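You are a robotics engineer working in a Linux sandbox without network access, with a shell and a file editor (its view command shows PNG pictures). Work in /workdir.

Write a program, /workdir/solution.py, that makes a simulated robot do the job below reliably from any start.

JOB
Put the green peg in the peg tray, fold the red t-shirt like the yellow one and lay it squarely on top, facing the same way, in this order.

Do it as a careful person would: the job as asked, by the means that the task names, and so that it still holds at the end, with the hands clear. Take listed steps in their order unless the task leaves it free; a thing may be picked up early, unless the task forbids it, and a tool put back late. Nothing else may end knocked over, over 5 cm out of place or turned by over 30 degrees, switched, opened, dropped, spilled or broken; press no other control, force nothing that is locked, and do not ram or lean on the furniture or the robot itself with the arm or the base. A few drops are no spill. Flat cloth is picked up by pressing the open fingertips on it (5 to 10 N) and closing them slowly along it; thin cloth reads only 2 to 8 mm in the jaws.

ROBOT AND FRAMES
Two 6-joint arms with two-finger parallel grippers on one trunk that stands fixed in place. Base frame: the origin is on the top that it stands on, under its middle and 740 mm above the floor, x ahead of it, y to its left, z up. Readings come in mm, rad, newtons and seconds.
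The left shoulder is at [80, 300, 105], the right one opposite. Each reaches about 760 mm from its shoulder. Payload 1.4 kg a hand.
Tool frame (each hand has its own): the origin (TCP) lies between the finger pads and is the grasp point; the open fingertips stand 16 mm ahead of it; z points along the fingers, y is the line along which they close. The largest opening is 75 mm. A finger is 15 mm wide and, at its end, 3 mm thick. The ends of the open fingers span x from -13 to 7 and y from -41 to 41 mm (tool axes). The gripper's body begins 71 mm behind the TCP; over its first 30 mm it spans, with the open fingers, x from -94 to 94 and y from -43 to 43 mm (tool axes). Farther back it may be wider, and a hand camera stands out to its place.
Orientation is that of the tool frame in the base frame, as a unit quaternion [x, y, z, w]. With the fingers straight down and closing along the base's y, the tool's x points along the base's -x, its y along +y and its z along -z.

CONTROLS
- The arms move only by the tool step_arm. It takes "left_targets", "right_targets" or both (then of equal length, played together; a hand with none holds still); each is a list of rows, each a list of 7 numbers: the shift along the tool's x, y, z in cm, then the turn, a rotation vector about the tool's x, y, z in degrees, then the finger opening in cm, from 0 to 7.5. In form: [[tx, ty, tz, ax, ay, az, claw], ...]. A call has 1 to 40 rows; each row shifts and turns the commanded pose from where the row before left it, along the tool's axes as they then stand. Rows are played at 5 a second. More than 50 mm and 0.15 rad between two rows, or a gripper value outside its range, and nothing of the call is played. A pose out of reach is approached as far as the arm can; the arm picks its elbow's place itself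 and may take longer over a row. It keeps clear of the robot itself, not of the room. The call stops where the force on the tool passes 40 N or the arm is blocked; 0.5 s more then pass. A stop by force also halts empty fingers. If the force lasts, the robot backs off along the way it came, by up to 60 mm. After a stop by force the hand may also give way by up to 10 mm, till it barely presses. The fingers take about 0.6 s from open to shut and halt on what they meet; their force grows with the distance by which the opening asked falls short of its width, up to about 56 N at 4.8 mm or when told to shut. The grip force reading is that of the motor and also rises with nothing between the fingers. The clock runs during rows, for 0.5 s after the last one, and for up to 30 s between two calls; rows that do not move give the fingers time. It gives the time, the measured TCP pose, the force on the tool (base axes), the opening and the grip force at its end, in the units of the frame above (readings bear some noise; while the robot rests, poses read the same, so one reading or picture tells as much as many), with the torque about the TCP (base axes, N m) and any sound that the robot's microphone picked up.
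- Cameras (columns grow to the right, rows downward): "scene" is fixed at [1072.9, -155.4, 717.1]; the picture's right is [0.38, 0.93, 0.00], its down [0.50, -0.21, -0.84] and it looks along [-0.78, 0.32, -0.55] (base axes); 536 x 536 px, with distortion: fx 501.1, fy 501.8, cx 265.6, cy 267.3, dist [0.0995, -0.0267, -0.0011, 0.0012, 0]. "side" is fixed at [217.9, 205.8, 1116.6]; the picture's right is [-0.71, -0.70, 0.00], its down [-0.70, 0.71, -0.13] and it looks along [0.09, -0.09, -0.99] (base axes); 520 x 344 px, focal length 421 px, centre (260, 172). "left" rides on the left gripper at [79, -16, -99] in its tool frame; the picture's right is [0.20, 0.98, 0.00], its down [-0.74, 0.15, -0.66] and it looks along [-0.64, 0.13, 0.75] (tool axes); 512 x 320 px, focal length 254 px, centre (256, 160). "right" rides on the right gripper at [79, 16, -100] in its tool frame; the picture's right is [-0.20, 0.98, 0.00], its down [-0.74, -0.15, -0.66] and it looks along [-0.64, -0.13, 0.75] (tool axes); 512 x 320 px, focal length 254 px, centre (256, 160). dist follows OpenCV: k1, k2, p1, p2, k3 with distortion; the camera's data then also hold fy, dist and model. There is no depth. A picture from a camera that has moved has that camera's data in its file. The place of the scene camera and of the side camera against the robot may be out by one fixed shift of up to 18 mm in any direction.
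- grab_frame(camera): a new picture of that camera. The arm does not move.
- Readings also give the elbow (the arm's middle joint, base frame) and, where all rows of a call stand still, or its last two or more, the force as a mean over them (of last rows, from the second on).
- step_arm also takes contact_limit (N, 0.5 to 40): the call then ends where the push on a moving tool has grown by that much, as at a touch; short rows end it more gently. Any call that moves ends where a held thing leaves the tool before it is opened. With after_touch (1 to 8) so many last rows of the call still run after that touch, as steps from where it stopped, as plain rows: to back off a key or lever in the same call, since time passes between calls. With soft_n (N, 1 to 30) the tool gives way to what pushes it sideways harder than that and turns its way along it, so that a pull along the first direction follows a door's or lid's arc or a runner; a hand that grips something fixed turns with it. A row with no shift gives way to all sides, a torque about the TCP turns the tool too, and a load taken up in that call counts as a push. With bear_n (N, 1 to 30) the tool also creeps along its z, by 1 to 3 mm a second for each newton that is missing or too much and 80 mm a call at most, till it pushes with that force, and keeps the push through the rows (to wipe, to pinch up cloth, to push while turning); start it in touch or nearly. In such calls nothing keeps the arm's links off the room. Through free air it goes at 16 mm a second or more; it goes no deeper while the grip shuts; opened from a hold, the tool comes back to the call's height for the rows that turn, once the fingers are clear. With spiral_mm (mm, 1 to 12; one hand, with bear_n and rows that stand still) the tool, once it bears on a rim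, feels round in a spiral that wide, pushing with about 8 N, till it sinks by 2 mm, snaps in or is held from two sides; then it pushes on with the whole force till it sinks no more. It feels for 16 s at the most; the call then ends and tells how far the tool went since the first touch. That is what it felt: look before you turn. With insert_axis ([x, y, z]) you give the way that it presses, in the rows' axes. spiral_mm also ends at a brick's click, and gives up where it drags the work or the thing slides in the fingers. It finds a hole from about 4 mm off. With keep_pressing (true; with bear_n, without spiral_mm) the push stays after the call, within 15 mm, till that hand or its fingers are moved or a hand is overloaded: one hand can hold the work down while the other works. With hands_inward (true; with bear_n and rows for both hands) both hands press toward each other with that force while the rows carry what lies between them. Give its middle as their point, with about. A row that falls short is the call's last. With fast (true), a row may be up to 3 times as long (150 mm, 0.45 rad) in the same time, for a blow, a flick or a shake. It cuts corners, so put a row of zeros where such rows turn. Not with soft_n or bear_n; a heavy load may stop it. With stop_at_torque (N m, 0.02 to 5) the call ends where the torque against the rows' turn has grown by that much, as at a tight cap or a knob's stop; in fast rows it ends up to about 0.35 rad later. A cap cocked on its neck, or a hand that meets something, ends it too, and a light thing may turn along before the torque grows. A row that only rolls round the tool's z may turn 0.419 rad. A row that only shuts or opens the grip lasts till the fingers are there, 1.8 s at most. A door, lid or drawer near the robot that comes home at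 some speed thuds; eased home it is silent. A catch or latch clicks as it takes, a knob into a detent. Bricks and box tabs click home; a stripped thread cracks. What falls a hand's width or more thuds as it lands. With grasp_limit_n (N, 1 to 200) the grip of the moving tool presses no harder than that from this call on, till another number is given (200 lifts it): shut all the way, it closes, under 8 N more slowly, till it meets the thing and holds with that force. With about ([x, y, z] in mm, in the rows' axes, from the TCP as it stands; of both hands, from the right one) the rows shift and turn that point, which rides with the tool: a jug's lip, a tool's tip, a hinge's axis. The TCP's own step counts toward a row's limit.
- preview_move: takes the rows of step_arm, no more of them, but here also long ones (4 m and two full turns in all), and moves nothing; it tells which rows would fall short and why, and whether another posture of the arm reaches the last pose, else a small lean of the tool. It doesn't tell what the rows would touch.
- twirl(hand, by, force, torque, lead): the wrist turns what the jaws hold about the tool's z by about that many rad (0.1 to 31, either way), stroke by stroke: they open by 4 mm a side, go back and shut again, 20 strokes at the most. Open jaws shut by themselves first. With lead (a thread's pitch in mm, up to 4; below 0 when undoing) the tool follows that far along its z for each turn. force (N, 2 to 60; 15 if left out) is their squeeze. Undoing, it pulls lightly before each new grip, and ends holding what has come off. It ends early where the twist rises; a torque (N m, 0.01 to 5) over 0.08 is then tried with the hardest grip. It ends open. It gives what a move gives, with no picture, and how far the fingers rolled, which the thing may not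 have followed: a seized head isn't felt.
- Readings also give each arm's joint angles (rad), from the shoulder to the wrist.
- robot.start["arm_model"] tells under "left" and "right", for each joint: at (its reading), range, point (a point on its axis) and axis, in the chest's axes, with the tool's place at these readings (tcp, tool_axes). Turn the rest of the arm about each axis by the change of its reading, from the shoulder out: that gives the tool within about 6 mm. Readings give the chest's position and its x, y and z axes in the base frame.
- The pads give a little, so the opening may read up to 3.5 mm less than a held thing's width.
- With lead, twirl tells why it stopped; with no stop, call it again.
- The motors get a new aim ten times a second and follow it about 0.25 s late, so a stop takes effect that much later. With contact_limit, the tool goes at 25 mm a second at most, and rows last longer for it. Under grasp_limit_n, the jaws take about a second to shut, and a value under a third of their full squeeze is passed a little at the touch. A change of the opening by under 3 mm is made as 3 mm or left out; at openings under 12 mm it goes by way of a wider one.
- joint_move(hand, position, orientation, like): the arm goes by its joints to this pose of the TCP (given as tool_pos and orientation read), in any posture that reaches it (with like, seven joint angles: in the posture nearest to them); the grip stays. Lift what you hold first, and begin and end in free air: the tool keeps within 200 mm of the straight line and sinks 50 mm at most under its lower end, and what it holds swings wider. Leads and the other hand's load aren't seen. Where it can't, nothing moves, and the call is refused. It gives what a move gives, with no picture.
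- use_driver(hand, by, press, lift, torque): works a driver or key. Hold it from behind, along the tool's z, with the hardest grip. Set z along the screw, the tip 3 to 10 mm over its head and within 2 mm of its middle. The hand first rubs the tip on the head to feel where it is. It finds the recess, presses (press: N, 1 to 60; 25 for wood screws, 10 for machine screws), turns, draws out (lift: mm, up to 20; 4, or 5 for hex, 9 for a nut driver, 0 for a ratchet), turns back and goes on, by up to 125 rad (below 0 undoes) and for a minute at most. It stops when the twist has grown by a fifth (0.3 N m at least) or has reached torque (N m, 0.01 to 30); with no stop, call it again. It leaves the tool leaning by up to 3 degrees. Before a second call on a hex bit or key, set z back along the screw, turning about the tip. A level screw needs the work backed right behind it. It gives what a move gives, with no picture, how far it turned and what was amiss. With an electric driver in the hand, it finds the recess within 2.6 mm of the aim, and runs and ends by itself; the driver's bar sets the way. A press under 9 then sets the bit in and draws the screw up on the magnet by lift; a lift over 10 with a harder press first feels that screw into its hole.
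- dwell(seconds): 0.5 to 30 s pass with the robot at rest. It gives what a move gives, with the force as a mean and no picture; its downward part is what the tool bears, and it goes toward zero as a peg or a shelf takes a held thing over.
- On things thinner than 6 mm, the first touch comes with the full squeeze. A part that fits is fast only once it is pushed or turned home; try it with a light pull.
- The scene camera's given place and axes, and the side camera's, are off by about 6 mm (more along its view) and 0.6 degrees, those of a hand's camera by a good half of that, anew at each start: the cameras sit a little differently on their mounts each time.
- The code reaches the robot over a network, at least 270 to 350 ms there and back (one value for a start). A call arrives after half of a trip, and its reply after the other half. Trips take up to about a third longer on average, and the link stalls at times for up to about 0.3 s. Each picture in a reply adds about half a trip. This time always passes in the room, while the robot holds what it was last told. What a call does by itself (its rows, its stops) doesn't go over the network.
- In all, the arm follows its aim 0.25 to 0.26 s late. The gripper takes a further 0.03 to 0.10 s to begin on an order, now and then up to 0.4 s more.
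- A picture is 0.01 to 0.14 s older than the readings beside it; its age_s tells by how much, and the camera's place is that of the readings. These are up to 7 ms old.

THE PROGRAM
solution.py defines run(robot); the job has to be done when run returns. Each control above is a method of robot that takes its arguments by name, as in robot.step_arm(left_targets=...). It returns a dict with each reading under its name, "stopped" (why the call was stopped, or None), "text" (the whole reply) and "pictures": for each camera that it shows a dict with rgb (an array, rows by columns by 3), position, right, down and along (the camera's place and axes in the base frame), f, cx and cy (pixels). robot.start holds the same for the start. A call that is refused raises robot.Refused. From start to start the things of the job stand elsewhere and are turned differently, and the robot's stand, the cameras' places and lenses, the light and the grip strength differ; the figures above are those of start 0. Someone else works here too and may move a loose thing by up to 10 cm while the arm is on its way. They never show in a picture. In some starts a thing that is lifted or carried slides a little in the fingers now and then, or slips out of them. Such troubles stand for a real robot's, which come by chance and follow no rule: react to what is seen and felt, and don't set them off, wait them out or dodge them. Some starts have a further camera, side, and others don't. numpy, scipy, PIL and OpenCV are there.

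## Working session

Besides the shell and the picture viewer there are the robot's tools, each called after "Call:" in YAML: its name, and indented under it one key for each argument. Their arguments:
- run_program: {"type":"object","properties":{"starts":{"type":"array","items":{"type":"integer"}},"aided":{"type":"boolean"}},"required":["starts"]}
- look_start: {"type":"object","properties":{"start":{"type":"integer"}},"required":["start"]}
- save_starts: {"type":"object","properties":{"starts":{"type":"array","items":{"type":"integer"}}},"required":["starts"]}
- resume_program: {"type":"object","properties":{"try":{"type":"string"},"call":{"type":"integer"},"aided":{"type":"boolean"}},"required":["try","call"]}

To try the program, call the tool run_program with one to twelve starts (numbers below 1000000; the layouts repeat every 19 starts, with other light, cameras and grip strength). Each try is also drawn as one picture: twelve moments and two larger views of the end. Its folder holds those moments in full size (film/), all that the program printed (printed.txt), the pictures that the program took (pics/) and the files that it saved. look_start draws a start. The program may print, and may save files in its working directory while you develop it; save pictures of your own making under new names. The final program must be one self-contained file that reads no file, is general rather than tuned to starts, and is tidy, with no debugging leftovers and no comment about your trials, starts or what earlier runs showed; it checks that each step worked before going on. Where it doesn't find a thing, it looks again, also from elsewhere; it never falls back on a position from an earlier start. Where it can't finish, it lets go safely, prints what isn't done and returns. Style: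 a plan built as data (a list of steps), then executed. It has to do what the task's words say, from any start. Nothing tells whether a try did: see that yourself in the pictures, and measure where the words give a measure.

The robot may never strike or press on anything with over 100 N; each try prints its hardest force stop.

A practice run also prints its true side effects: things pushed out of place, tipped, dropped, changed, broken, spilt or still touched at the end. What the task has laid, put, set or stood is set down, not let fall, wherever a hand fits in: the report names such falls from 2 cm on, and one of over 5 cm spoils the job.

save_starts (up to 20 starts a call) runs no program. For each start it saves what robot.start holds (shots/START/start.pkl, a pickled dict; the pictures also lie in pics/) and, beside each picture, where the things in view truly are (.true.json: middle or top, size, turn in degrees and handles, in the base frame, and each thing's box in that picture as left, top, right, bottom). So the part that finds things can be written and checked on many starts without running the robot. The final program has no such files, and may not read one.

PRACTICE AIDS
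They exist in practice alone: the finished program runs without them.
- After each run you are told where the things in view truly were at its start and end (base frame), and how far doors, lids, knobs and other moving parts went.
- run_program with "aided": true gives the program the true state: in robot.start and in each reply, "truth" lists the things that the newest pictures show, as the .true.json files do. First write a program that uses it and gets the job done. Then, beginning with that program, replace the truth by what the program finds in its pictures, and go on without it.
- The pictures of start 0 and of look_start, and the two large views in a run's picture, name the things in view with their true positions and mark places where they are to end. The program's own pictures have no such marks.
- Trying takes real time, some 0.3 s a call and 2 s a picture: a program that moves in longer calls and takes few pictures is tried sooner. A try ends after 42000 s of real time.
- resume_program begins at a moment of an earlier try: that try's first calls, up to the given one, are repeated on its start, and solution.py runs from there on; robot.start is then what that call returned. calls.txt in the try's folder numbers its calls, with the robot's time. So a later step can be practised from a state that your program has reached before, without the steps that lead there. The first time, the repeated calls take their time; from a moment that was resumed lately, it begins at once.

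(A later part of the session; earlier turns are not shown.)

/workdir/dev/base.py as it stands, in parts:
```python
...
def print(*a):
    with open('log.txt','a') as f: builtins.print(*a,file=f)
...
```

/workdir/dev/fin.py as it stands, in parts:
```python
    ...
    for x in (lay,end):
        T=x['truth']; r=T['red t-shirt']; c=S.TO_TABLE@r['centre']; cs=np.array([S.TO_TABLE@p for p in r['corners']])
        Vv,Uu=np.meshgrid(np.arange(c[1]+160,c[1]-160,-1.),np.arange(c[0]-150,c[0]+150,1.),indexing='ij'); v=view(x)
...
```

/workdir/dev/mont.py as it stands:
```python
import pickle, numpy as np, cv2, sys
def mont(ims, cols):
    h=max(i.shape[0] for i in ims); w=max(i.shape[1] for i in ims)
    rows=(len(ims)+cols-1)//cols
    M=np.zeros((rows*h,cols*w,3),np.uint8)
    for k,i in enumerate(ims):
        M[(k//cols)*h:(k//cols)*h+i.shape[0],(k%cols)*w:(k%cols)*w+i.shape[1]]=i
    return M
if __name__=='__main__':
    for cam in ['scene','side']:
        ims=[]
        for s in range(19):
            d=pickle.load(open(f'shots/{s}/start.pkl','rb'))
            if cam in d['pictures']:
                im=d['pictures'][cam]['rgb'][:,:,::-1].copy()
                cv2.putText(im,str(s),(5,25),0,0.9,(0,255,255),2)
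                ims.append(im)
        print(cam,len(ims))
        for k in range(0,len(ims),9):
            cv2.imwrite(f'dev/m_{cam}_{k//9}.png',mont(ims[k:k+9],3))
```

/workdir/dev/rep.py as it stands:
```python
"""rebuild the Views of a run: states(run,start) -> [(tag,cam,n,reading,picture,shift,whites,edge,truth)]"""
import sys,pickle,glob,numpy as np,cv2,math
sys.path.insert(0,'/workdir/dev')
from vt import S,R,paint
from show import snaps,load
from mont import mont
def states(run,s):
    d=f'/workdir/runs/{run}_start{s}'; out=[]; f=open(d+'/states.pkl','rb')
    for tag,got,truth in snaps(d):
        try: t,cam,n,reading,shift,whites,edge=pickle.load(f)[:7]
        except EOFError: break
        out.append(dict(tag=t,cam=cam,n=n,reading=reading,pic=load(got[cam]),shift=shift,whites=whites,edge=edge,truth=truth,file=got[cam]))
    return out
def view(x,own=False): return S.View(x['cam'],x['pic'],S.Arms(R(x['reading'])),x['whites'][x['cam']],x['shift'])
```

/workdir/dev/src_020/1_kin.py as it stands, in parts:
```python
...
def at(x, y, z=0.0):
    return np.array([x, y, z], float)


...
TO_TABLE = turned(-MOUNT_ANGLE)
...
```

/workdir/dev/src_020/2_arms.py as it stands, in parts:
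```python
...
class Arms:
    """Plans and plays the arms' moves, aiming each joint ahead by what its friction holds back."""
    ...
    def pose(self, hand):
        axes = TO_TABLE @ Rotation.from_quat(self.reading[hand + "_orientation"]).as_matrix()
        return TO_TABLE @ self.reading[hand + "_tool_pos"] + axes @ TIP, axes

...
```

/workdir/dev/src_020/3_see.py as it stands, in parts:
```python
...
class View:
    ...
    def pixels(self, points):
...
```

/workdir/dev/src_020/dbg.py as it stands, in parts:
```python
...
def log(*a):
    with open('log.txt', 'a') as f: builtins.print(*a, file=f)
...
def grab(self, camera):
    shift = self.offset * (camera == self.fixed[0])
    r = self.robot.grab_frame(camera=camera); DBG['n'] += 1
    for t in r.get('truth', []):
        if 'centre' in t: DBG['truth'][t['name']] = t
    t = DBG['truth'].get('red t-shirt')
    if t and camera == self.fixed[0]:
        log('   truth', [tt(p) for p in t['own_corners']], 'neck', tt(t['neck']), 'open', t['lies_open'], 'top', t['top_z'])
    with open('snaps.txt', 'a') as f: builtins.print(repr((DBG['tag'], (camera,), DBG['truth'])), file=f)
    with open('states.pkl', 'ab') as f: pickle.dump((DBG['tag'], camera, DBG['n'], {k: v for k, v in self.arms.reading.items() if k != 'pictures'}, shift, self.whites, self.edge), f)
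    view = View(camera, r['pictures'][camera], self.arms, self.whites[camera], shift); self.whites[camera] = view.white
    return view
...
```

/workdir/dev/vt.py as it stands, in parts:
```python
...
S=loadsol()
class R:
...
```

View /workdir/dev/o.png

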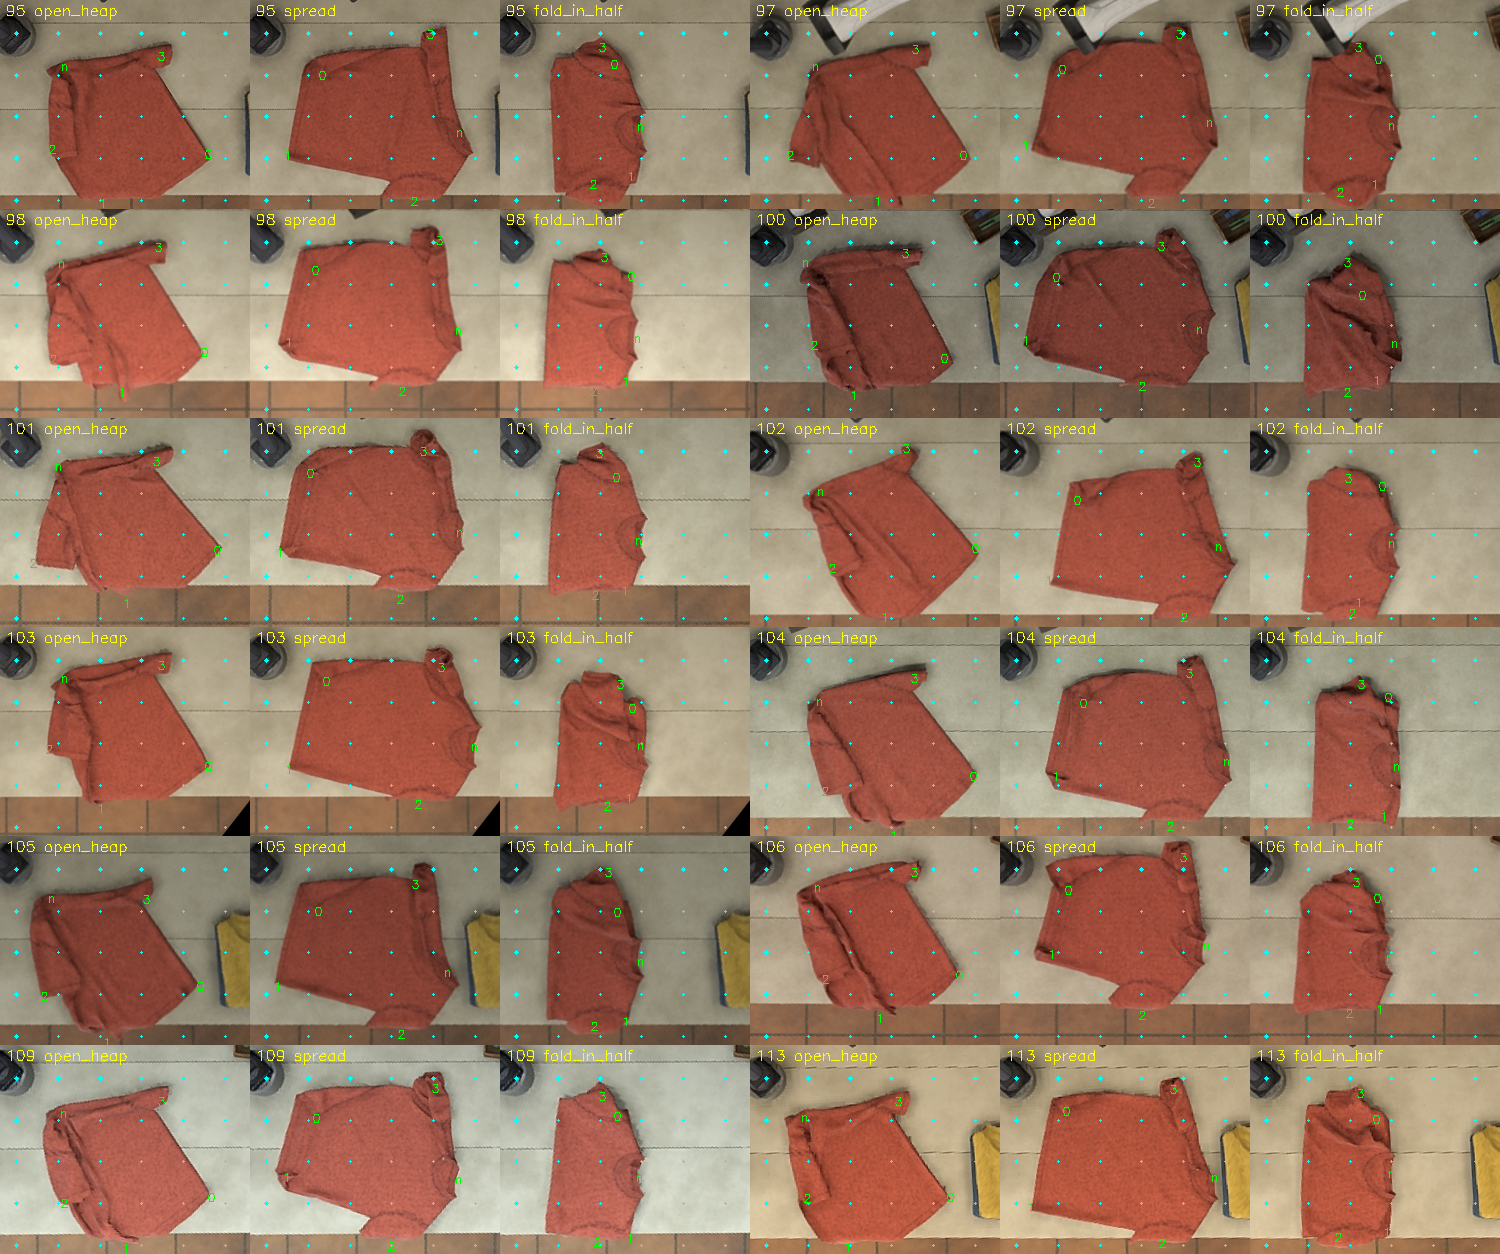

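```bash
cd /workdir; f(){ awk "/== $2/,/== $3/" runs/020_start$1/log.txt | grep -v -E "hinge|   truth|   pile" | sed 's/array//g; s/jerr.*tilt/tilt/' | tr -s ' ' | cut -c1-190; }; f 100 fold_in_half fetch_pile; echo; f 101 lay_on_pile return_pile | grep -E "SETBACK|pinch|rows|miss|collar|open [1-9]\.[0-9] " | grep -v "rows [0-9]* $" | head -70
```

```text
== fold_in_half call 34
 lie 434 -13 [ 444.9 -255.4 0. ]
[103.3s real 1547] fold_in_half rows 22 
 left at [264.4 -55.3 46.1] err [-1.9 4.3 1.1] tilt 2 open 43.2 F [0.6 0.6 1.7]
 right at [ 202.6 -292.5 42.1] err [-1.5 6.7 -2.9] tilt 6 open 43.2 F [1. 0. 2.]
 miss left [266.4 -59.7 3. ] -> [0. 0. 0.]
 miss right [ 212.2 -287.3 3. ] -> [-8. -2.1 0. ]
 pinch {'left': (([266.4, -59.7, 3. ]), -13), 'right': (([ 212.2, -287.3, 3. ]), -13)} misses {'left': ([0., 0., 0.]), 'right': ([-8. , -2.1, 0. ])}
[105.5s real 1554] fold_in_half rows 2 
 left at [268.3 -61. 34. ] err [ 1.9 -1.3 1. ] tilt 3 open 43.2 F [2.3 1.1 3.1]
 right at [ 205.4 -292.9 30.2] err [ 1.2 -3.6 -2.8] tilt 3 open 43.2 F [5.6 2.1 0.4]
[106.8s real 1557] fold_in_half rows 2 
 left at [267.1 -61.1 23.3] err [ 0.7 -1.4 0.3] tilt 3 open 43.2 F [ 0.4 -0.2 2.4]
 right at [ 206.4 -288.9 22.8] err [ 2.2 0.4 -0.2] tilt 4 open 43.2 F [ 0.4 -0.4 2.4]
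[109.2s real 1605] fold_in_half rows 8 
 left at [263.1 -57.6 0.6] err [-2.5 -0.4 8.1] tilt 3 open 2.6 F [-0.5 -1. 10.7]
 right at [ 201.6 -291.8 1. ] err [ 6. 0.4 15.3] tilt 3 open 3.2 F [ 2.5 0.1 13.6]
 pinched [2.6, 3.2]
[112.1s real 1701] fold_in_half rows 10 
 left at [ 308. -100.5 240.5] err [-2. 3.5 -4.5] tilt 24 open 2.6 F [-1.9 0.7 -5.1]
 right at [ 299.5 -342.6 236.1] err [-2.5 -0.6 -8.9] tilt 29 open 2.9 F [-5.8 -1.2 -4.4]
[115.6s real 1784] fold_in_half rows 13 
 left at [ 104.6 -100.8 17.5] err [ 4.6 3.2 -2.5] tilt 20 open 2.6 F [-0.4 -7.3 0.2]
 right at [ 91. -340.7 19. ] err [-0.9 1.3 -1. ] tilt 30 open 2.9 F [4.4 0.9 0.5]
[117.6s real 1819] fold_in_half rows 6 
 left at [ 74.7 -95.7 121.3] err [8.5 6.2 1.3] tilt 15 open 29.6 F [ 0.8 2.1 -0.2]
 right at [ 62.6 -347. 122. ] err [ 4.5 -3. 2. ] tilt 32 open 30.2 F [-0.3 2.4 -1.7]
[122.2s real 1832] fold_in_half rows 19 
 left at [477. 305.2 237.7] err [-0.4 -1.2 4.8] tilt 46 open 29.6 F [1.6 0.5 4.4]
 right at [-139.1 -533.5 242.6] err [-3.7 3.6 -3. ] tilt 45 open 30.2 F [ 0.7 0.3 -4.3]
 done? fold_in_half True
 done? fetch_pile False
== fetch_pile call 45

 collar [ 292.2 -219.2 8. ] -> (([ 292.4, -215.2, 8. ]), 0.507411539554596)
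 miss right [ 86.3 -281.7 4. ] -> [-11.4 15.9 0. ]
 miss left [ 227.1 -289.7 4. ] -> [ 3.6 16.2 0. ]
 collar [ 296. -199. 8.] -> (([ 297.3, -211.1, 8. ]), 0.5343611836433411)
 pinch {'right': (([ 86.3, -281.7, 4. ]), 87), 'left': (([ 227.1, -289.7, 4. ]), -93)} misses {'left': ([2.9, 4.2, 0. ]), 'right': ([-11.8, 9.9, 0. ])}
 right at [ 67.7 -267. -2.1] err [12. 3.5 10.8] tilt 26 open 1.9 F [-4.1 -0.3 14.4]
 left at [ 231. -285.8 6.5] err [-2.5 -7.3 23.6] tilt 25 open 5.8 F [ 4.2 -1.9 11.6]
 pinched [1.9, 5.8]
[185.5s real 2031] lay_on_pile rows 9 stopped in row 4 (right hand): the held thing left the tool; the commanded pose is now the measured one ['stopped in row 4 (right hand): the held thing 
 left at [ 233.9 -275. 78.1] err [ -36.2 -63.4 -182.3] tilt 20 open 5.8 F [0.2 1. 0.5]
 SETBACK act stopped in row 4 (right hand): the held thing left the tool; the commanded pose is now the measured one
 collar [ 305.1 -216.9 8. ] -> (([ 298.1, -252.7, 8. ]), 0.3536069095134735)
 miss right [ 100. -325.3 4. ] -> [-11.3 23.7 0. ]
 miss left [ 241. -329.2 4. ] -> [ 5. 11.5 0. ]
 collar [ 303.1 -241.2 8. ] -> (([ 301. , -243.2, 8. ]), 0.12443593144416809)
 pinch {'right': (([ 100. , -325.3, 4. ]), 88), 'left': (([ 241. , -329.2, 4. ]), -92)} misses {'left': ([ 5. , 11.5, 0. ]), 'right': ([-11.3, 23.7, 0. ])}
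 left at [ 245.3 -320.6 3.9] err [ -1. -11.7 22.5] tilt 13 open 2.2 F [ 5.7 -3.2 12.4]
 pinched [0.0, 2.2]
 SETBACK act the fingers caught too little cloth
 collar [ 307.1 -214.2 8. ] -> (([ 343.1, -244.3, 8. ]), 0.4598200023174286)
 miss right [ 104.9 -321.8 4. ] -> [-12.9 23.1 0. ]
 miss left [ 245.9 -322.1 4. ] -> [ 6.8 15.3 0. ]
 collar [ 349.9 -229. 8. ] -> (([ 319.8, -244.9, 8. ]), 0.2740204632282257)
 pinch {'right': (([ 104.9, -321.8, 4. ]), 90), 'left': (([ 245.9, -322.1, 4. ]), -90)} misses {'left': ([ 6.8, -0.7, 0. ]), 'right': ([-12.9, 15.1, 0. ])}
[267.5s real 2630] lay_on_pile rows 11 stopped in row 11 (right hand): the held thing left the tool; the commanded pose is now the measured one ['stopped in row 11 (right hand): the held thi
 left at [ 256. -331.2 5.7] err [ 1.9 -16. 24.5] tilt 18 open 2.4 F [ 1.6 -0.1 2.4]
 pinched [0.0, 2.4]
 SETBACK act stopped in row 11 (right hand): the held thing left the tool; the commanded pose is now the measured one
 collar [ 311. -214. 8.] -> (([ 311., -250., 8.]), 0.4396207630634308)
 miss right [ 109. -328. 4.] -> [-11.8 20. 0. ]
 miss left [ 250. -328. 4.] -> [ 3.5 13.5 0. ]
 collar [ 314.5 -236.5 8. ] -> (([ 312.5, -236.5, 8. ]), 0.220645472407341)
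 pinch {'right': (([ 109., -328., 4.]), 90), 'left': (([ 250., -328., 4.]), -90)} misses {'left': ([ 3.5, 13.5, 0. ]), 'right': ([-11.8, 20. , 0. ])}
 left at [ 251. -310. 8.9] err [-5.6 -3.7 27.9] tilt 27 open 5.5 F [ 0.3 3. 13.7]
 pinched [0.0, 5.5]
 SETBACK act the fingers caught too little cloth
 collar [ 313. -214. 8.] -> (([ 287., -208., 8.]), 0.16192634403705597)
 miss right [ 111. -292. 4.] -> [-13. 19.7 0. ]
 miss left [ 252. -292. 4.] -> [-10.8 19.7 0. ]
 collar [ 302.2 -194.3 8. ] -> (([ 320.2, -182.3, 8. ]), 0.07659299671649933)
 pinch {'right': (([ 111., -292., 4.]), 90), 'left': (([ 252., -292., 4.]), -90)} misses {'left': ([-10.8, 19.7, 0. ]), 'right': ([-13. , 19.7, 0. ])}
 right at [ 87.4 -265.6 -1.8] err [ 8.2 5.4 11.3] tilt 25 open 2.9 F [-1.6 -2.1 14.1]
 left at [ 239.1 -283.9 10. ] err [ -5.4 -18.8 26.4] tilt 26 open 6.2 F [ 5.6 -2.1 6.4]
 pinched [2.9, 6.2]
 right at [ 128.4 -202.4 255.7] err [ 0. 7.3 -4.7] tilt 27 open 2.4 F [-2.6 -3.4 -6.6]
 left at [ 278.7 -190.6 265.6] err [3.6 7.3 5.2] tilt 32 open 6.0 F [ 2.1 -1.8 2.7]
 right at [ 495.3 -294.2 355. ] err [-0.3 -0.6 -8.2] tilt 79 open 2.4 F [-1.6 0.2 0.3]
 left at [ 496.4 -124.9 354.5] err [ 1.1 0.1 -16.1] tilt 45 open 6.0 F [-3.8 1.1 -7.6]
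 right at [ 238.5 -288. 199.7] err [-2.6 7.4 -9.5] tilt 29 open 2.4 F [3.9 4.9 2.4]
 left at [ 255. -124.6 213.2] err [6.3 1.6 4.6] tilt 23 open 5.8 F [ 3.4 -2.2 2.7]
 right at [ 465.4 -290.2 53.6] err [-3.3 5.3 -3.7] tilt 41 open 2.4 F [-5.4 -2.9 0.9]
 left at [ 453.4 -126.4 58.1] err [-14.9 0.5 -6.5] tilt 20 open 5.8 F [-5.2 -2.2 1.5]
```

```bash
cd /workdir; cat > dev/seq.py <<'E'
"""python3 dev/seq.py RUN start tag[,tag] [kw]: all pictures of these tags as maps, in order"""
import sys; sys.path.insert(0,'/workdir/dev')
from rep import *
run,s,tags=sys.argv[1:4]; kw=dict(res=1.3,u0=20,u1=420,v0=-420,v1=0,cols=5,z=5); kw.update((a.split('=')[0],float(a.split('=')[1])) for a in sys.argv[4:] if '=' in a); cams=[a for a in sys.argv[4:] if '=' not in a] or ['side','left','right']
ims=[]
for s in s.split(','):
  for x in states(run,s):
    if x['tag'] in tags.split(',') and x['cam'] in cams:
        v=view(x); Vv,Uu=np.meshgrid(np.arange(kw['v1'],kw['v0'],-kw['res']),np.arange(kw['u0'],kw['u1'],kw['res']),indexing='ij')
        im=cv2.remap(v.picture['rgb'][:,:,::-1].copy(),v.pixels(np.dstack([Uu,Vv,0*Uu+kw['z']])),None,cv2.INTER_CUBIC)
        im=np.uint8(np.clip(im*(190/max(60,np.percentile(im,90))),0,255))
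        px=lambda p:(int((p[0]-kw['u0'])/kw['res']),int((kw['v1']-p[1])/kw['res']))
        t=x['truth'].get('red t-shirt')
        if t and x['cam'] in ('side','scene'):
            for k,p in enumerate(t['own_corners']+[t['neck']]): cv2.putText(im,'0123n'[k],tuple(np.add(px(S.TO_TABLE@p),(-4,4)).tolist()),0,0.4,(0,255,0),1)
        if x['cam'] in S.HANDS: cv2.circle(im,px(S.Arms(R(x['reading'])).pose(x['cam'])[0]),2,(255,255,0),-1)
        cv2.putText(im,f"{s} {x['tag'][:6]} {x['cam']} {x['n']}",(5,15),0,0.5,(0,255,255),1); ims.append(im)
cv2.imwrite('/workdir/dev/o.png',mont(ims,int(kw['cols'])))
E
python3 dev/seq.py 020 101 fetch_pile,lay_on_pile side; cp dev/o.png dev/o1.png; python3 dev/seq.py 020 100,98,103 spread,fold_in_half side u1=540 cols=4
```

```text
(no output)
```

View /workdir/dev/o1.png

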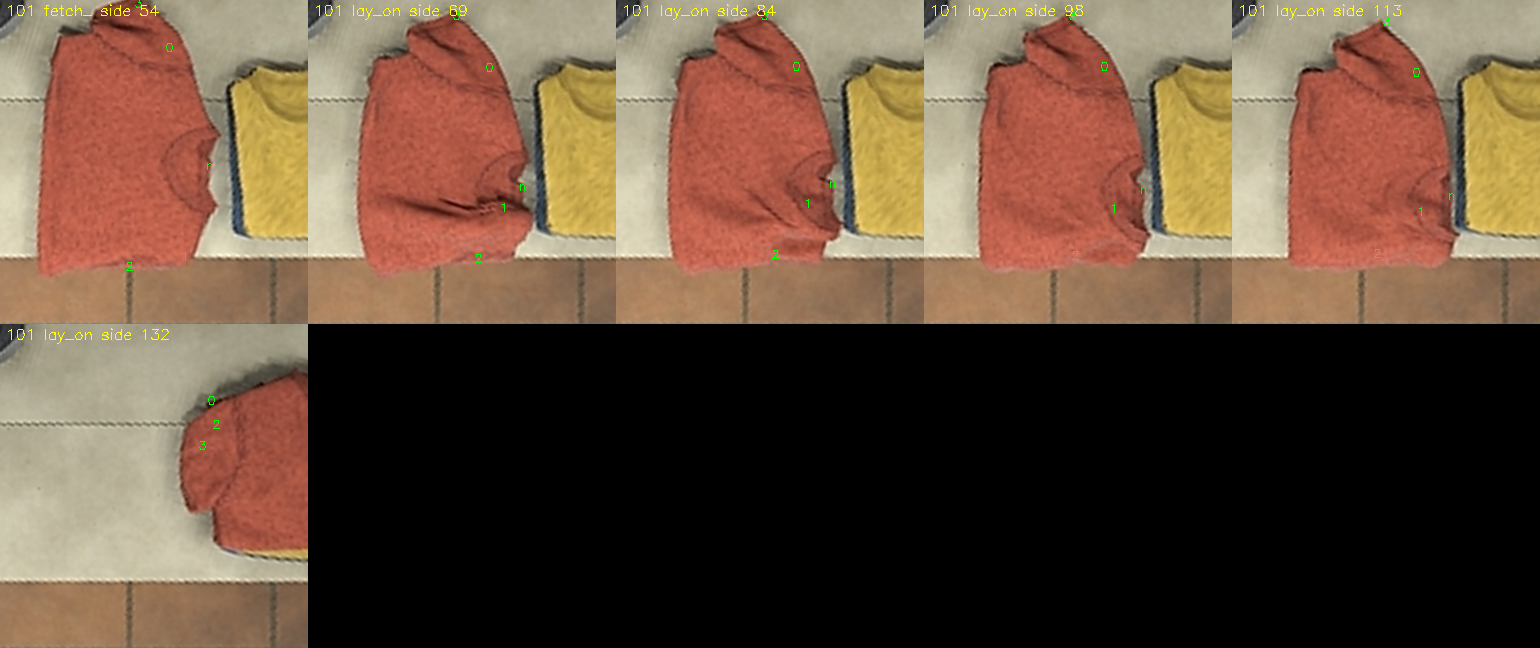

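View /workdir/dev/o.png

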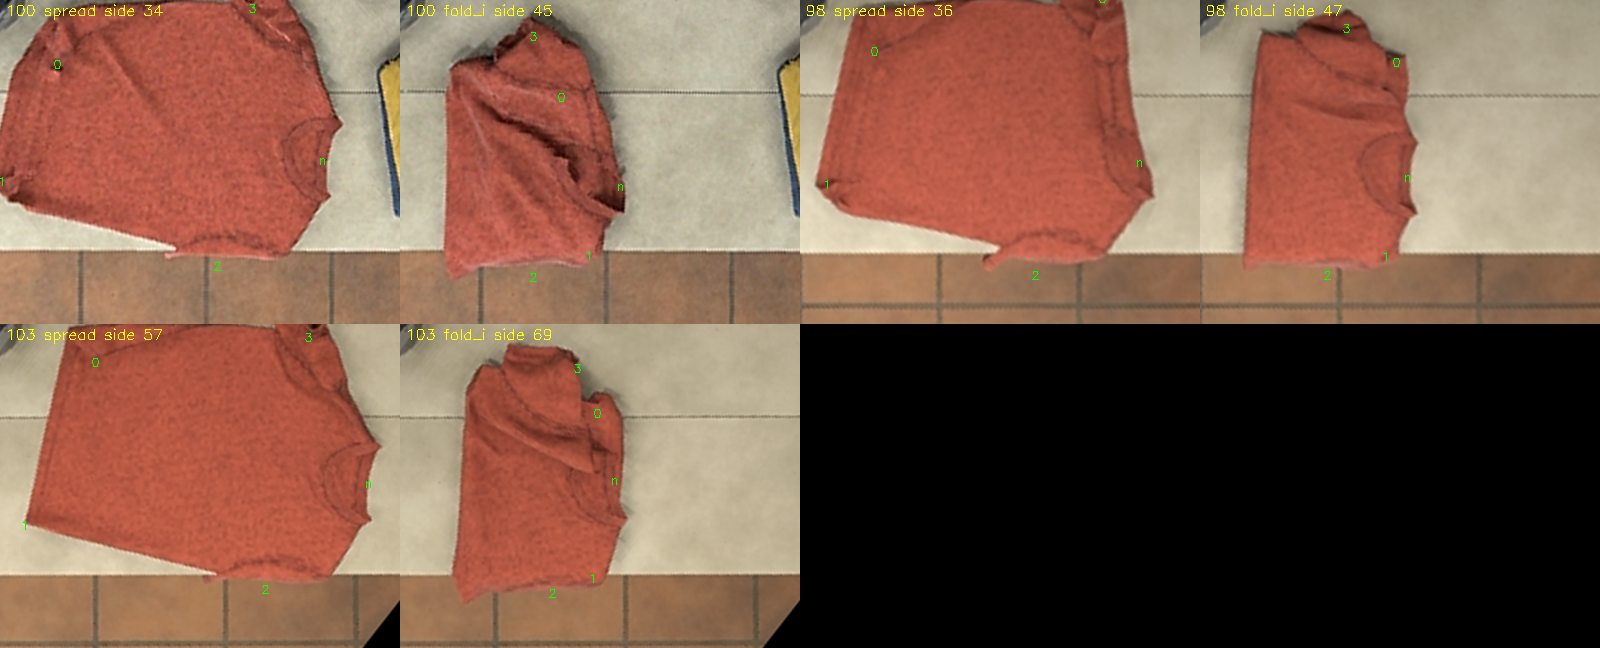

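```bash
cd /workdir; cat > dev/t20.py <<'E'
"""hem corners against the half fold and the last pinches"""
import sys,re,glob,ast,numpy as np
num=lambda s:[float(a) for a in re.findall(r'-?\d+\.?\d*',s)]
for run in sys.argv[1:]:
  for d in sorted(glob.glob(f'/workdir/runs/{run}_start*'),key=lambda d:int(d.split('start')[1])):
    L=open(d+'/log.txt').read().split('\n'); i=[k for k,l in enumerate(L) if l.startswith('== lay_on')]
    if not i: continue
    i=i[0]; j=[k for k,l in enumerate(L) if l.startswith('== fold_in')][-1]
    tr=[l for l in L[:i] if l.startswith('   truth')][-1]; t=np.array(num(tr)[:15]).reshape(5,3)
    p=[l for l in L[i:] if l.startswith('   pinch {')]
    if not p: continue
    n=num(p[0]); r=np.array(n[:3]); l=np.array(n[4:7]); ml=np.array(n[8:11]); mr=np.array(n[11:14]); up=(l-r)/np.linalg.norm(l-r); side=np.array([-up[1],up[0],0]); o=r-17*up
    if "{'right'" in p[0].split('misses')[1]: ml,mr=mr,ml
    k=[k for k,x in enumerate(L) if k>i and x.startswith('   pinched')][0]; at={x.split()[0]:np.array(num(x)[:3]) for x in L[k-2:k]}
    tp=num([x for x in L[j:] if x.startswith('   pinch {')][0]); span=np.linalg.norm(np.subtract(tp[:3],tp[4:7]))
    f=lambda q:'(%4.0f %4.0f)'%((q-o)@up,(q-o)@side)
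    print(d[-12:].split('start')[1].rjust(4),'len',[x for x in L[j:] if x.startswith('   lie')][0].split()[1],'Tspan %3.0f'%span,[x for x in L[j:] if x.startswith('   pinched')][0][11:],'| hem1',f(t[1]),'hem0',f(t[0]),'neck',f(t[4]),'| R',f(at['right']-mr),'L',f(at['left']-ml),'mR',mr[:2].round(),'mL',ml[:2].round(),L[k][11:],'ang %.0f'%np.degrees(np.arctan2(up[1],up[0])))
E
python3 dev/t20.py 018 020
```

```text
  76 len 434 Tspan 250 [4.1, 4.1] | hem1 ( 187  -65) hem0 ( 179  197) neck ( 207   73) | R (  29   -6) L ( 157   -5) mR [15.  4.] mL [-8. -9.] [3.8, 6.1] ang 5
  77 len 393 Tspan 250 [2.6, 3.8] | hem1 ( 177  -29) hem0 ( 111  124) neck ( 227   73) | R (  17   -2) L ( 158   -6) mR [-7. -0.] mL [-3. -1.] [4.2, 6.4] ang -3
  78 len 380 Tspan 250 [4.0, 3.0] | hem1 ( 191  -59) hem0 ( 176  187) neck ( 221   74) | R (  20    5) L ( 154    0) mR [ 5. 11.] mL [-1.  4.] [5.8, 6.0] ang -5
  79 len 433 Tspan 247 [3.6, 4.2] | hem1 ( 206  -44) hem0 ( 171  194) neck ( 211   79) | R (  20   -0) L ( 158    1) mR [ 5. 11.] mL [7. 4.] [5.4, 7.2] ang -1
  80 len 436 Tspan 233 [5.0, 4.4] | hem1 ( 199  -36) hem0 ( 167  226) neck ( 207   78) | R (  21   -5) L ( 161  -10) mR [-2. -1.] mL [-12. -15.] [4.3, 4.5] ang -7
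  84 len 413 Tspan 231 [4.6, 5.1] | hem1 ( 165  -18) hem0 ( 176  249) neck ( 224   67) | R (  35   -2) L ( 161    2) mR [ 9. 24.] mL [-4.  4.] [6.5, 6.2] ang 0
  88 len 418 Tspan 250 [5.0, 3.6] | hem1 ( 192  -33) hem0 ( 143  232) neck ( 233   73) | R (  21    4) L ( 158   -6) mR [-1.  5.] mL [-5.  5.] [5.0, 6.3] ang 3
  89 len 431 Tspan 228 [4.2, 3.6] | hem1 ( 185  -44) hem0 ( 155  206) neck ( 204   75) | R (  29    2) L ( 157  -12) mR [15. 11.] mL [ 0. -5.] [6.7, 6.3] ang 1
  90 len 390 Tspan 250 [5.1, 4.1] | hem1 ( 138  -34) hem0 ( 158  223) neck ( 245   59) | R (  19    0) L ( 159   -2) mR [1. 8.] mL [ 5. 12.] [4.8, 5.8] ang 1
  91 len 429 Tspan 250 [3.6, 3.6] | hem1 ( 210  -50) hem0 ( 134  216) neck ( 226   73) | R (  27   -3) L ( 159   -6) mR [7. 2.] mL [-4. -1.] [5.5, 5.9] ang 0
  93 len 378 Tspan 250 [4.8, 4.2] | hem1 ( 188  -60) hem0 ( 201  228) neck ( 230   69) | R (  18   -6) L ( 151   -3) mR [-3. 10.] mL [-0. -2.] [2.8, 6.0] ang 0
  95 len 430 Tspan 250 [4.0, 4.0] | hem1 ( 189  -34) hem0 ( 158  237) neck ( 214   86) | R (  27   -4) L ( 160   -3) mR [16. 11.] mL [-2. -3.] [4.8, 5.2] ang 2
  97 len 427 Tspan 250 [4.6, 3.7] | hem1 ( 190  -67) hem0 ( 186  233) neck ( 223   76) | R (  20    3) L ( 159   -1) mR [-4. 21.] mL [-8.  8.] [4.8, 6.3] ang -2
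  98 len 429 Tspan 235 [4.3, 3.3] | hem1 ( 186  -39) hem0 ( 187  214) neck ( 207   65) | R (  23   -2) L ( 157    1) mR [-2. -1.] mL [ 3. -6.] [5.6, 6.9] ang -3
 100 len 434 Tspan 234 [2.6, 3.2] | hem1 ( 188  -39) hem0 ( 148  166) neck ( 225   51) | R (  19   -1) L ( 161    5) mR [-8. -4.] mL [1. 2.] [3.5, 3.5] ang -1
 101 len 430 Tspan 227 [3.6, 4.3] | hem1 ( 194  -41) hem0 ( 158  228) neck ( 220   78) | R (  10    4) L ( 159   -0) mR [-12.  10.] mL [3. 4.] [1.9, 5.8] ang -3
 102 len 422 Tspan 250 [4.1, 2.6] | hem1 ( 138  -70) hem0 ( 172  213) neck ( 204   77) | R (  37   -1) L ( 162    5) mR [12. 10.] mL [ 0. -0.] [5.8, 3.2] ang -4
 103 len 441 Tspan 250 [3.8, 4.2] | hem1 ( 195  -61) hem0 ( 195  154) neck ( 218   67) | R (  26    3) L ( 160   -2) mR [20.  8.] mL [  6. -12.] [4.0, 6.2] ang -1
 104 len 437 Tspan 250 [4.1, 4.1] | hem1 ( 185  -67) hem0 ( 183  218) neck ( 209   53) | R (  27    2) L ( 158    3) mR [ 20. -15.] mL [ -3. -34.] [5.1, 6.2] ang -2
 105 len 429 Tspan 250 [3.5, 4.5] | hem1 ( 185  -69) hem0 ( 155  192) neck ( 214   77) | R (  24   -1) L ( 159   -3) mR [8. 4.] mL [-0. -1.] [4.5, 5.9] ang -2
 106 len 395 Tspan 234 [5.2, 4.5] | hem1 ( 204  -43) hem0 ( 180  223) neck ( 218   83) | R (  20   -3) L ( 160   -4) mR [ 2. 12.] mL [ 5. -2.] [4.2, 5.6] ang -4
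 109 len 429 Tspan 250 [4.0, 3.7] | hem1 ( 200  -71) hem0 ( 138  219) neck ( 207   78) | R (  23   -1) L ( 157    4) mR [7. 6.] mL [8. 6.] [4.3, 5.3] ang -6
 113 len 433 Tspan 250 [2.9, 3.8] | hem1 ( 209  -65) hem0 ( 176  205) neck ( 215   78) | R (  28   -0) L ( 159   -1) mR [13. 14.] mL [4. 6.] [5.3, 5.9] ang -2
```

```bash
cd /workdir; grep -H "left the tool" runs/01[0-9]_start*/log.txt runs/020*/log.txt | sed -E 's/runs\///; s/\/log.txt//; s/; the commanded.*//' | cut -c1-170; echo; for s in 98 106 104 97 105; do echo "## $s"; awk '/== return_pile/,0' runs/020_start$s/log.txt | grep -E "left at|pile|SLAB" | grep -v -E "done|rows" | sed 's/true.*//' | tr -s ' ' | cut -c1-170 | head -18; done
```

```text
010_start3:[58.8s real 364] open_heap rows 9 stopped in row 8 (right hand): the held thing left the tool
010_start3:   SETBACK stopped in row 8 (right hand): the held thing left the tool
012_start2:[183.2s real 2856] lay_on_pile rows 25 stopped in row 10 (left hand): the held thing left the tool
012_start2:   SETBACK stopped in row 10 (left hand): the held thing left the tool
012_start9:[204.7s real 3315] lay_on_pile rows 24 stopped in row 22 (left hand): the held thing left the tool
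012_start9:   SETBACK stopped in row 22 (left hand): the held thing left the tool
015_start7:[139.9s real 2699] fold_in_half rows 10 stopped in row 5 (left hand): the held thing left the tool
015_start7:   SETBACK stopped in row 5 (left hand): the held thing left the tool
020_start101:[185.5s real 2031] lay_on_pile rows 9 stopped in row 4 (right hand): the held thing left the tool
020_start101:   SETBACK act stopped in row 4 (right hand): the held thing left the tool
020_start101:[267.5s real 2630] lay_on_pile rows 11 stopped in row 11 (right hand): the held thing left the tool
020_start101:   SETBACK act stopped in row 11 (right hand): the held thing left the tool

## 98
== return_pile call 73
 left at [ 267.3 -185.2 44. ] err [ 1. 0.9 -1. ] jerr [-0.1 0.7 -0.5 0.9 0.4 0.5] tilt 13 open 71.0 F [0.7 0.9 1. ]
 left at [ 261.3 -185.8 2.3] err [-0.4 -4. 12.3] jerr [-0.2 -1.3 -1. 1. 0.6 -0.4] tilt 11 open 71.0 F [ 2. -1. 11.]
 left at [ 264.9 -184.4 3.4] err [-1.4 1.8 0.1] jerr [-0.1 -0.3 0.3 0. -0.4 -0.1] tilt 12 open 70.6 F [ 2.1 -6.6 7. ]
 left at [ 298.7 -188. 3.2] err [-7.5 -3.7 -0.1] jerr [-0.8 0.1 -0.4 -0.4 -0.7 -0.7] tilt 12 open 71.0 F [ 0.8 -7.1 3.4]
 left at [ 343.5 -186.3 3.1] err [-2.7 -3.8 -0.3] jerr [-0.2 -0.1 0. -0.8 -0.6 -0.2] tilt 12 open 71.0 F [ 1.9 -4. 0. ]
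 left at [ 386.2 -182.9 2.5] err [-0.1 -2.2 -1.1] jerr [ 0. -0.1 0.3 -1. -0.2 -0.1] tilt 12 open 71.0 F [ 2.5 -4.4 0.7]
 left at [ 426. -177.1 6. ] err [-0.2 1.8 1.7] jerr [-0. 0.1 -0.6 1.2 0.1 -0.2] tilt 12 open 71.0 F [-5.8 1.8 -0.3]
 left at [ 461.9 -181.8 1.7] err [-4.3 -4.8 -0.1] jerr [-0.2 0.1 -0.6 0.1 -1.5 -0.2] tilt 11 open 71.0 F [-6.1 1. -0.1]
 left at [ 501.7 -172.8 3.4] err [-4.5 2.4 0.1] jerr [-0.2 -0.3 0.1 1. -0.6 0.2] tilt 12 open 71.0 F [-6.9 1.2 -0.1]
 left at [ 542.4 -172.7 6. ] err [-3.7 0.6 2.8] jerr [-0.3 -0.2 -0.5 1.5 -0.2 0. ] tilt 12 open 71.0 F [-7.3 1.1 -0.6]
 left at [ 582.5 -171.8 4.5] err [-3.6 -0.2 3.8] jerr [-0.3 0.1 -1.2 1.9 -0.2 -0.4] tilt 12 open 71.0 F [-8.2 0.7 -1.4]
 left at [ 621.7 -169.9 4.2] err [-4.4 -0.1 4.5] jerr [-0.3 -0.6 -0.2 1.2 -0.2 0.3] tilt 12 open 71.0 F [-9.3 1.3 -1. ]
 left at [ 661.7 -168.8 3.4] err [-4.3 -0.9 4.6] jerr [-0.4 -0.7 0.3 0.7 -0. -0. ] tilt 12 open 71.0 F [-10.6 -0.3 -1.9]
 left at [ 633.8 -167.3 134. ] err [2. 2.6 4. ] jerr [ 0.3 -0. -0.7 0.7 0.4 0.5] tilt 24 open 71.0 F [-2.2 1.4 -2.7]
 SLAB [('yellow', [761, -146, 31], 110.0), ('blue', [760, -146, 10], 109.0)]
 left at [479.3 303.6 238.1] err [ 1.9 -2.8 5.1] jerr [-0.6 -0.3 -0.6 0. -0.4 0.6] tilt 46 open 71.0 F [1.4 1.3 3.2]
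 pile [ 768. -140. 64.] 114 
## 106
== return_pile call 101
 left at [ 275.7 -181.6 43. ] err [ 2.8 2.4 -2. ] jerr [-0.1 0.7 -0.1 0.7 1.1 0.3] tilt 14 open 69.3 F [ 0. -0.8 1.1]
 left at [ 269.9 -183.6 3.8] err [ 1.6 -4.3 13.8] jerr [ 0.1 -1.3 -1.4 1.5 0.6 -0.8] tilt 11 open 71.8 F [-1. -2.7 13.4]
 left at [ 271.6 -184.2 4.6] err [-1.3 -0.2 -0.2] jerr [ 0.1 0. -0.1 0. -0.6 -0.4] tilt 12 open 71.8 F [-4.7 1.3 7.5]
 left at [ 309.4 -187.1 4.9] err [-3.6 -5.1 0.1] jerr [-0.3 -0.3 0.2 -1.3 -0.5 0.2] tilt 12 open 72.1 F [ 1.5 -6.5 1.8]
 left at [ 349.8 -184.7 4.6] err [-3.3 -4.6 -0.1] jerr [-0.2 -0.2 0. -1. -0.8 -0.1] tilt 12 open 72.1 F [ 0.4 -6.3 2.4]
 left at [ 393.5 -181.1 4.1] err [ 0.2 -3. -0.8] jerr [ 0.2 -0.1 0.2 -1. -0.5 0.1] tilt 12 open 72.4 F [-6. 3.1 0.4]
 left at [ 432.7 -174.2 4.8] err [-0.7 1.9 -0.7] jerr [ 0. -0.2 0.4 -0. -0.1 -0. ] tilt 12 open 72.1 F [-6.9 3.1 0.3]
 left at [ 470.2 -174.8 3.4] err [-3.3 -0.6 -2.1] jerr [ 0. 0. 0.1 -0. -1.2 -0.2] tilt 11 open 72.1 F [-5.8 1.4 -0.8]
 left at [ 511.6 -172.1 5.7] err [-2. 0.1 -1.1] jerr [ 0.1 -0.2 0.4 -0.1 -0.8 0.7] tilt 12 open 72.1 F [-7.1 0.9 -1.2]
 left at [ 553.1 -169.8 5.7] err [-0.6 0.3 -0.2] jerr [ 0.1 -0.1 0.1 0. -0.4 -0.1] tilt 12 open 72.1 F [-6.9 1.6 -1. ]
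 left at [ 593.2 -167.6 5.4] err [-0.6 0.6 0.3] jerr [ 0. -0.1 0. 0.1 -0.2 -0.3] tilt 12 open 72.1 F [-8.3 0.7 -1.5]
 left at [ 634. -165.1 5.8] err [0.1 1.1 1.2] jerr [ 0.1 -0.6 0.7 -0.3 -0.1 0.6] tilt 12 open 72.1 F [-9.2 0.4 -0.3]
 left at [ 675.2 -165.4 5.6] err [ 1.2 -1.2 1.9] jerr [ 0. -0.4 0.4 -0.6 0. 0.1] tilt 13 open 72.1 F [-11.5 -1.4 -1.9]
 left at [ 648. -169. 129.8] err [ 2.8 -2.9 -0.2] jerr [ 0.3 -1. 1.9 -2.6 -0.7 0.3] tilt 25 open 72.1 F [-0.6 0.8 -1.9]
 SLAB [('yellow', [768, -116, 31], 112.0), ('blue', [764, -119, 10], 109.0)]
 left at [476.4 306.6 236.8] err [-1. 0.3 3.8] jerr [ 0.4 -0.5 -0.3 0. -0.5 1. ] tilt 46 open 72.1 F [1.2 0.4 4. ]
 pile [ 748. -132. 64.] 112 
## 104
== return_pile call 75
 left at [ 310.1 -211.8 41.2] err [ 0.6 4.2 -3.8] jerr [-0.3 0.6 0.2 0.7 0.7 0.2] tilt 13 open 72.1 F [ 0.1 -0.4 2.7]
 left at [ 307.2 -216.6 5.1] err [ 2.7 -6.9 16.7] jerr [ 0. -1.4 -1.7 1.2 1. -1. ] tilt 12 open 71.8 F [-0.7 -1.5 11.8]
 left at [ 309.6 -220.9 9.1] err [ 0.2 -4.8 3. ] jerr [ 0. -0.2 -0.4 -0.6 0.1 -0.3] tilt 13 open 72.1 F [ 3.1 -4.1 0.6]
 left at [ 347.4 -219.3 8.7] err [-2.7 -3.8 2.6] jerr [-0.3 -0.6 0.3 -1. -0.3 -0.2] tilt 12 open 72.1 F [ 2.5 -4.1 -0.2]
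 left at [ 383.8 -220.6 7.7] err [-6.9 -5.5 4. ] jerr [-0.7 -0.5 -0.4 -0.1 -0.8 -0.1] tilt 12 open 72.1 F [-7.6 1.6 1.3]
 left at [ 421.5 -222. 7.9] err [-9.7 -7.3 5.6] jerr [-0.9 -0.7 -0.6 0.3 -1.5 -0.2] tilt 11 open 72.1 F [-8.3 1.8 2.6]
 left at [ 461.6 -224. 8.1] err [-10.2 -9.8 7.4] jerr [-1. -1. -0.6 0.2 -1.8 0.4] tilt 11 open 72.1 F [-7.4 0.5 2.9]
 left at [ 497.9 -226.4 8.7] err [-14.5 -12.6 9.8] jerr [-1.2 -1.4 -0.7 0.6 -2.8 0.2] tilt 15 open 72.1 F [-8.7 -0.5 4.5]
 left at [ 535.9 -226.3 9.1] err [-17.1 -13. 12.5] jerr [-1.7 -1.6 -1. 1.8 -2.5 -0.2] tilt 18 open 72.1 F [-8.9 -2.7 5.4]
 left at [ 575.5 -226.3 9.9] err [-18. -13.4 16. ] jerr [-1.8 -2.4 -0.2 1.7 -2.4 1.3] tilt 19 open 72.1 F [-12.5 -2.2 5.5]
 left at [ 619.1 -229.7 10. ] err [-15.1 -17.2 19.5] jerr [-1.8 -2.3 -0.6 1.1 -1.8 -0. ] tilt 21 open 72.1 F [-8.8 0. 1.6]
 left at [ 593. -232.6 136.1] err [ 3.9 -4.6 6.1] jerr [ 0.2 -0.7 0.2 -1.8 -0.3 0.1] tilt 26 open 72.1 F [ 1.1 -0.5 -0.6]
 SLAB [('yellow', [723, -186, 31], 100.0), ('blue', [718, -185, 10], 97.0)]
 left at [475.1 305. 240.6] err [-2.3 -1.3 7.7] jerr [ 0.4 -1.2 -0.5 0.2 -0.8 0.9] tilt 47 open 72.1 F [1.1 0.3 3.2]
 pile [ 722. -156. 64.] 104 
## 97
== return_pile call 98
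 left at [ 280. -242.3 40.2] err [-0.2 3.2 -4.8] jerr [-0. 0.7 0. 0.5 -0.1 -0.2] tilt 13 open 69.5 F [-0.1 -1.2 1.2]
 left at [ 279.7 -245.1 0.7] err [ 4.3 -4.4 13.2] jerr [-0.1 -1.3 -0.5 0.4 1.8 -0. ] tilt 12 open 72.1 F [-3.3 2.2 7. ]
 left at [ 279.8 -244.7 2.1] err [-0.3 0.8 0.4] jerr [ 0.2 0.4 -0.9 1.1 -0.6 0. ] tilt 12 open 72.2 F [-4.7 6.2 1.6]
 left at [ 314.3 -247.5 2.9] err [-7.6 -4. 1.2] jerr [-0.8 -0.5 0.2 -0.9 -0.7 0.1] tilt 12 open 72.4 F [ 0.9 -6.7 1.9]
 left at [ 354.6 -246.6 2.4] err [-9. -5.1 1.8] jerr [-1. -0.4 0.1 -0.7 -0.6 -0. ] tilt 12 open 72.4 F [ 2.2 -5.5 0.4]
 left at [ 404.3 -246.9 6.4] err [-1.1 -7.4 6.4] jerr [-0.3 -0.5 -0.6 -0.6 0. -0.3] tilt 13 open 72.4 F [-6.5 2.6 0. ]
 left at [ 445.7 -244.5 1. ] err [-1.5 -7. 5.2] jerr [-0.1 -0.3 -0.9 -0.2 -0.8 -0.4] tilt 12 open 72.4 F [-6.6 2.6 0.9]
 left at [ 485.7 -238.8 1.4] err [-3.2 -3.3 5. ] jerr [-0.3 -0.5 -0.4 0.4 -0.5 0.1] tilt 12 open 72.4 F [-7.5 2.2 0.1]
 left at [ 529.4 -234.6 1.9] err [-1.2 -1.2 5.2] jerr [-0.2 -0.7 -0. 0.3 -0.1 0.1] tilt 13 open 72.4 F [-7.6 1.6 -1.2]
 left at [ 571.6 -232.5 3.6] err [-0.8 -1. 7.1] jerr [-0.1 -0.8 -0.2 0.5 -0. 0.1] tilt 13 open 72.4 F [-9.4 3.2 -1.3]
 left at [ 614. -231.1 2.3] err [-0.2 -1.7 7.5] jerr [-0.2 -1.1 0.5 -0.4 0.2 -0.4] tilt 13 open 72.4 F [-11.2 1.8 -1.4]
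 left at [ 586.3 -239. 140.2] err [ 2.2 -6.3 10.2] jerr [-0. -0.4 -1.1 -1. -0.2 -0.2] tilt 27 open 72.4 F [ 0.3 0.1 -1.6]
 SLAB [('yellow', [713, -195, 31], 101.0), ('blue', [704, -194, 10], 97.0)]
 left at [475.3 304.5 237.5] err [-2.1 -1.9 4.5] jerr [-0. -1.8 0.7 -0.7 -0.2 0.3] tilt 47 open 72.4 F [1.8 0.4 2.4]
 pile [ 716. -204. 64.] 103 
## 105
== return_pile call 88
 left at [ 282.9 -248.9 42.7] err [ 0.3 1.4 -2.3] jerr [ 0.1 0.4 -0.1 0.3 -0.3 0.2] tilt 12 open 71.0 F [-0.2 -0.1 1.4]
 left at [ 280.6 -250.8 2.4] err [ 2.9 -4.9 15.1] jerr [-0.1 -1.3 -1.1 0.9 1.4 -0.3] tilt 12 open 71.0 F [-0.5 2.7 8.6]
 left at [ 282.7 -249.7 3. ] err [ 0.1 0.7 -0.4] jerr [-0.1 0.1 -0. 0.2 0.4 0.3] tilt 13 open 71.0 F [-2. -0.2 4.7]
 left at [ 311.1 -250.7 3.7] err [-10.6 -4.1 0.3] jerr [-0.4 -0.3 -0.5 -0.3 -2.5 -0.2] tilt 10 open 71.0 F [ 4. -6.2 2.2]
 left at [ 353. -248.6 3.7] err [-7.9 -5.6 0.6] jerr [-0.4 -0.1 -0.6 -0.3 -1.8 -0.1] tilt 11 open 71.0 F [ 3.2 -4.8 -1. ]
 left at [ 397.2 -241.9 3.7] err [-2.9 -2.6 0.8] jerr [ 0. -0.5 0.3 -0.7 -1.1 -0.1] tilt 11 open 71.0 F [ 2.1 -3.2 -0.5]
 left at [ 436.6 -235.8 2.2] err [-2.7 -0.1 -0.4] jerr [-0.1 -0.3 0.4 -0.2 -0.7 -0.1] tilt 12 open 71.0 F [-6.7 3.2 0.9]
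 left at [ 475.6 -231. 2. ] err [-2.9 1. -1.7] jerr [-0.2 0. 0.2 0.2 -0.4 -0.2] tilt 12 open 71.0 F [-6.2 2.4 -1.4]
 left at [ 447.3 -239.2 133.4] err [ 1.5 -5.2 3.4] jerr [ 0.2 -0.7 0.3 -1.8 -0.5 -0.4] tilt 18 open 71.0 F [ 0.9 1.4 -1.4]
 SLAB [('yellow', [576, -211, 31], 97.0), ('blue', [570, -211, 10], 94.0)]
 left at [469.8 304.1 228.2] err [-7.7 -2.3 -4.8] jerr [ 0.6 -1.8 1.8 0.2 -0.4 0.7] tilt 45 open 71.0 F [0.8 1.3 2.3]
 pile [ 584. -220. 64.] 97 
```

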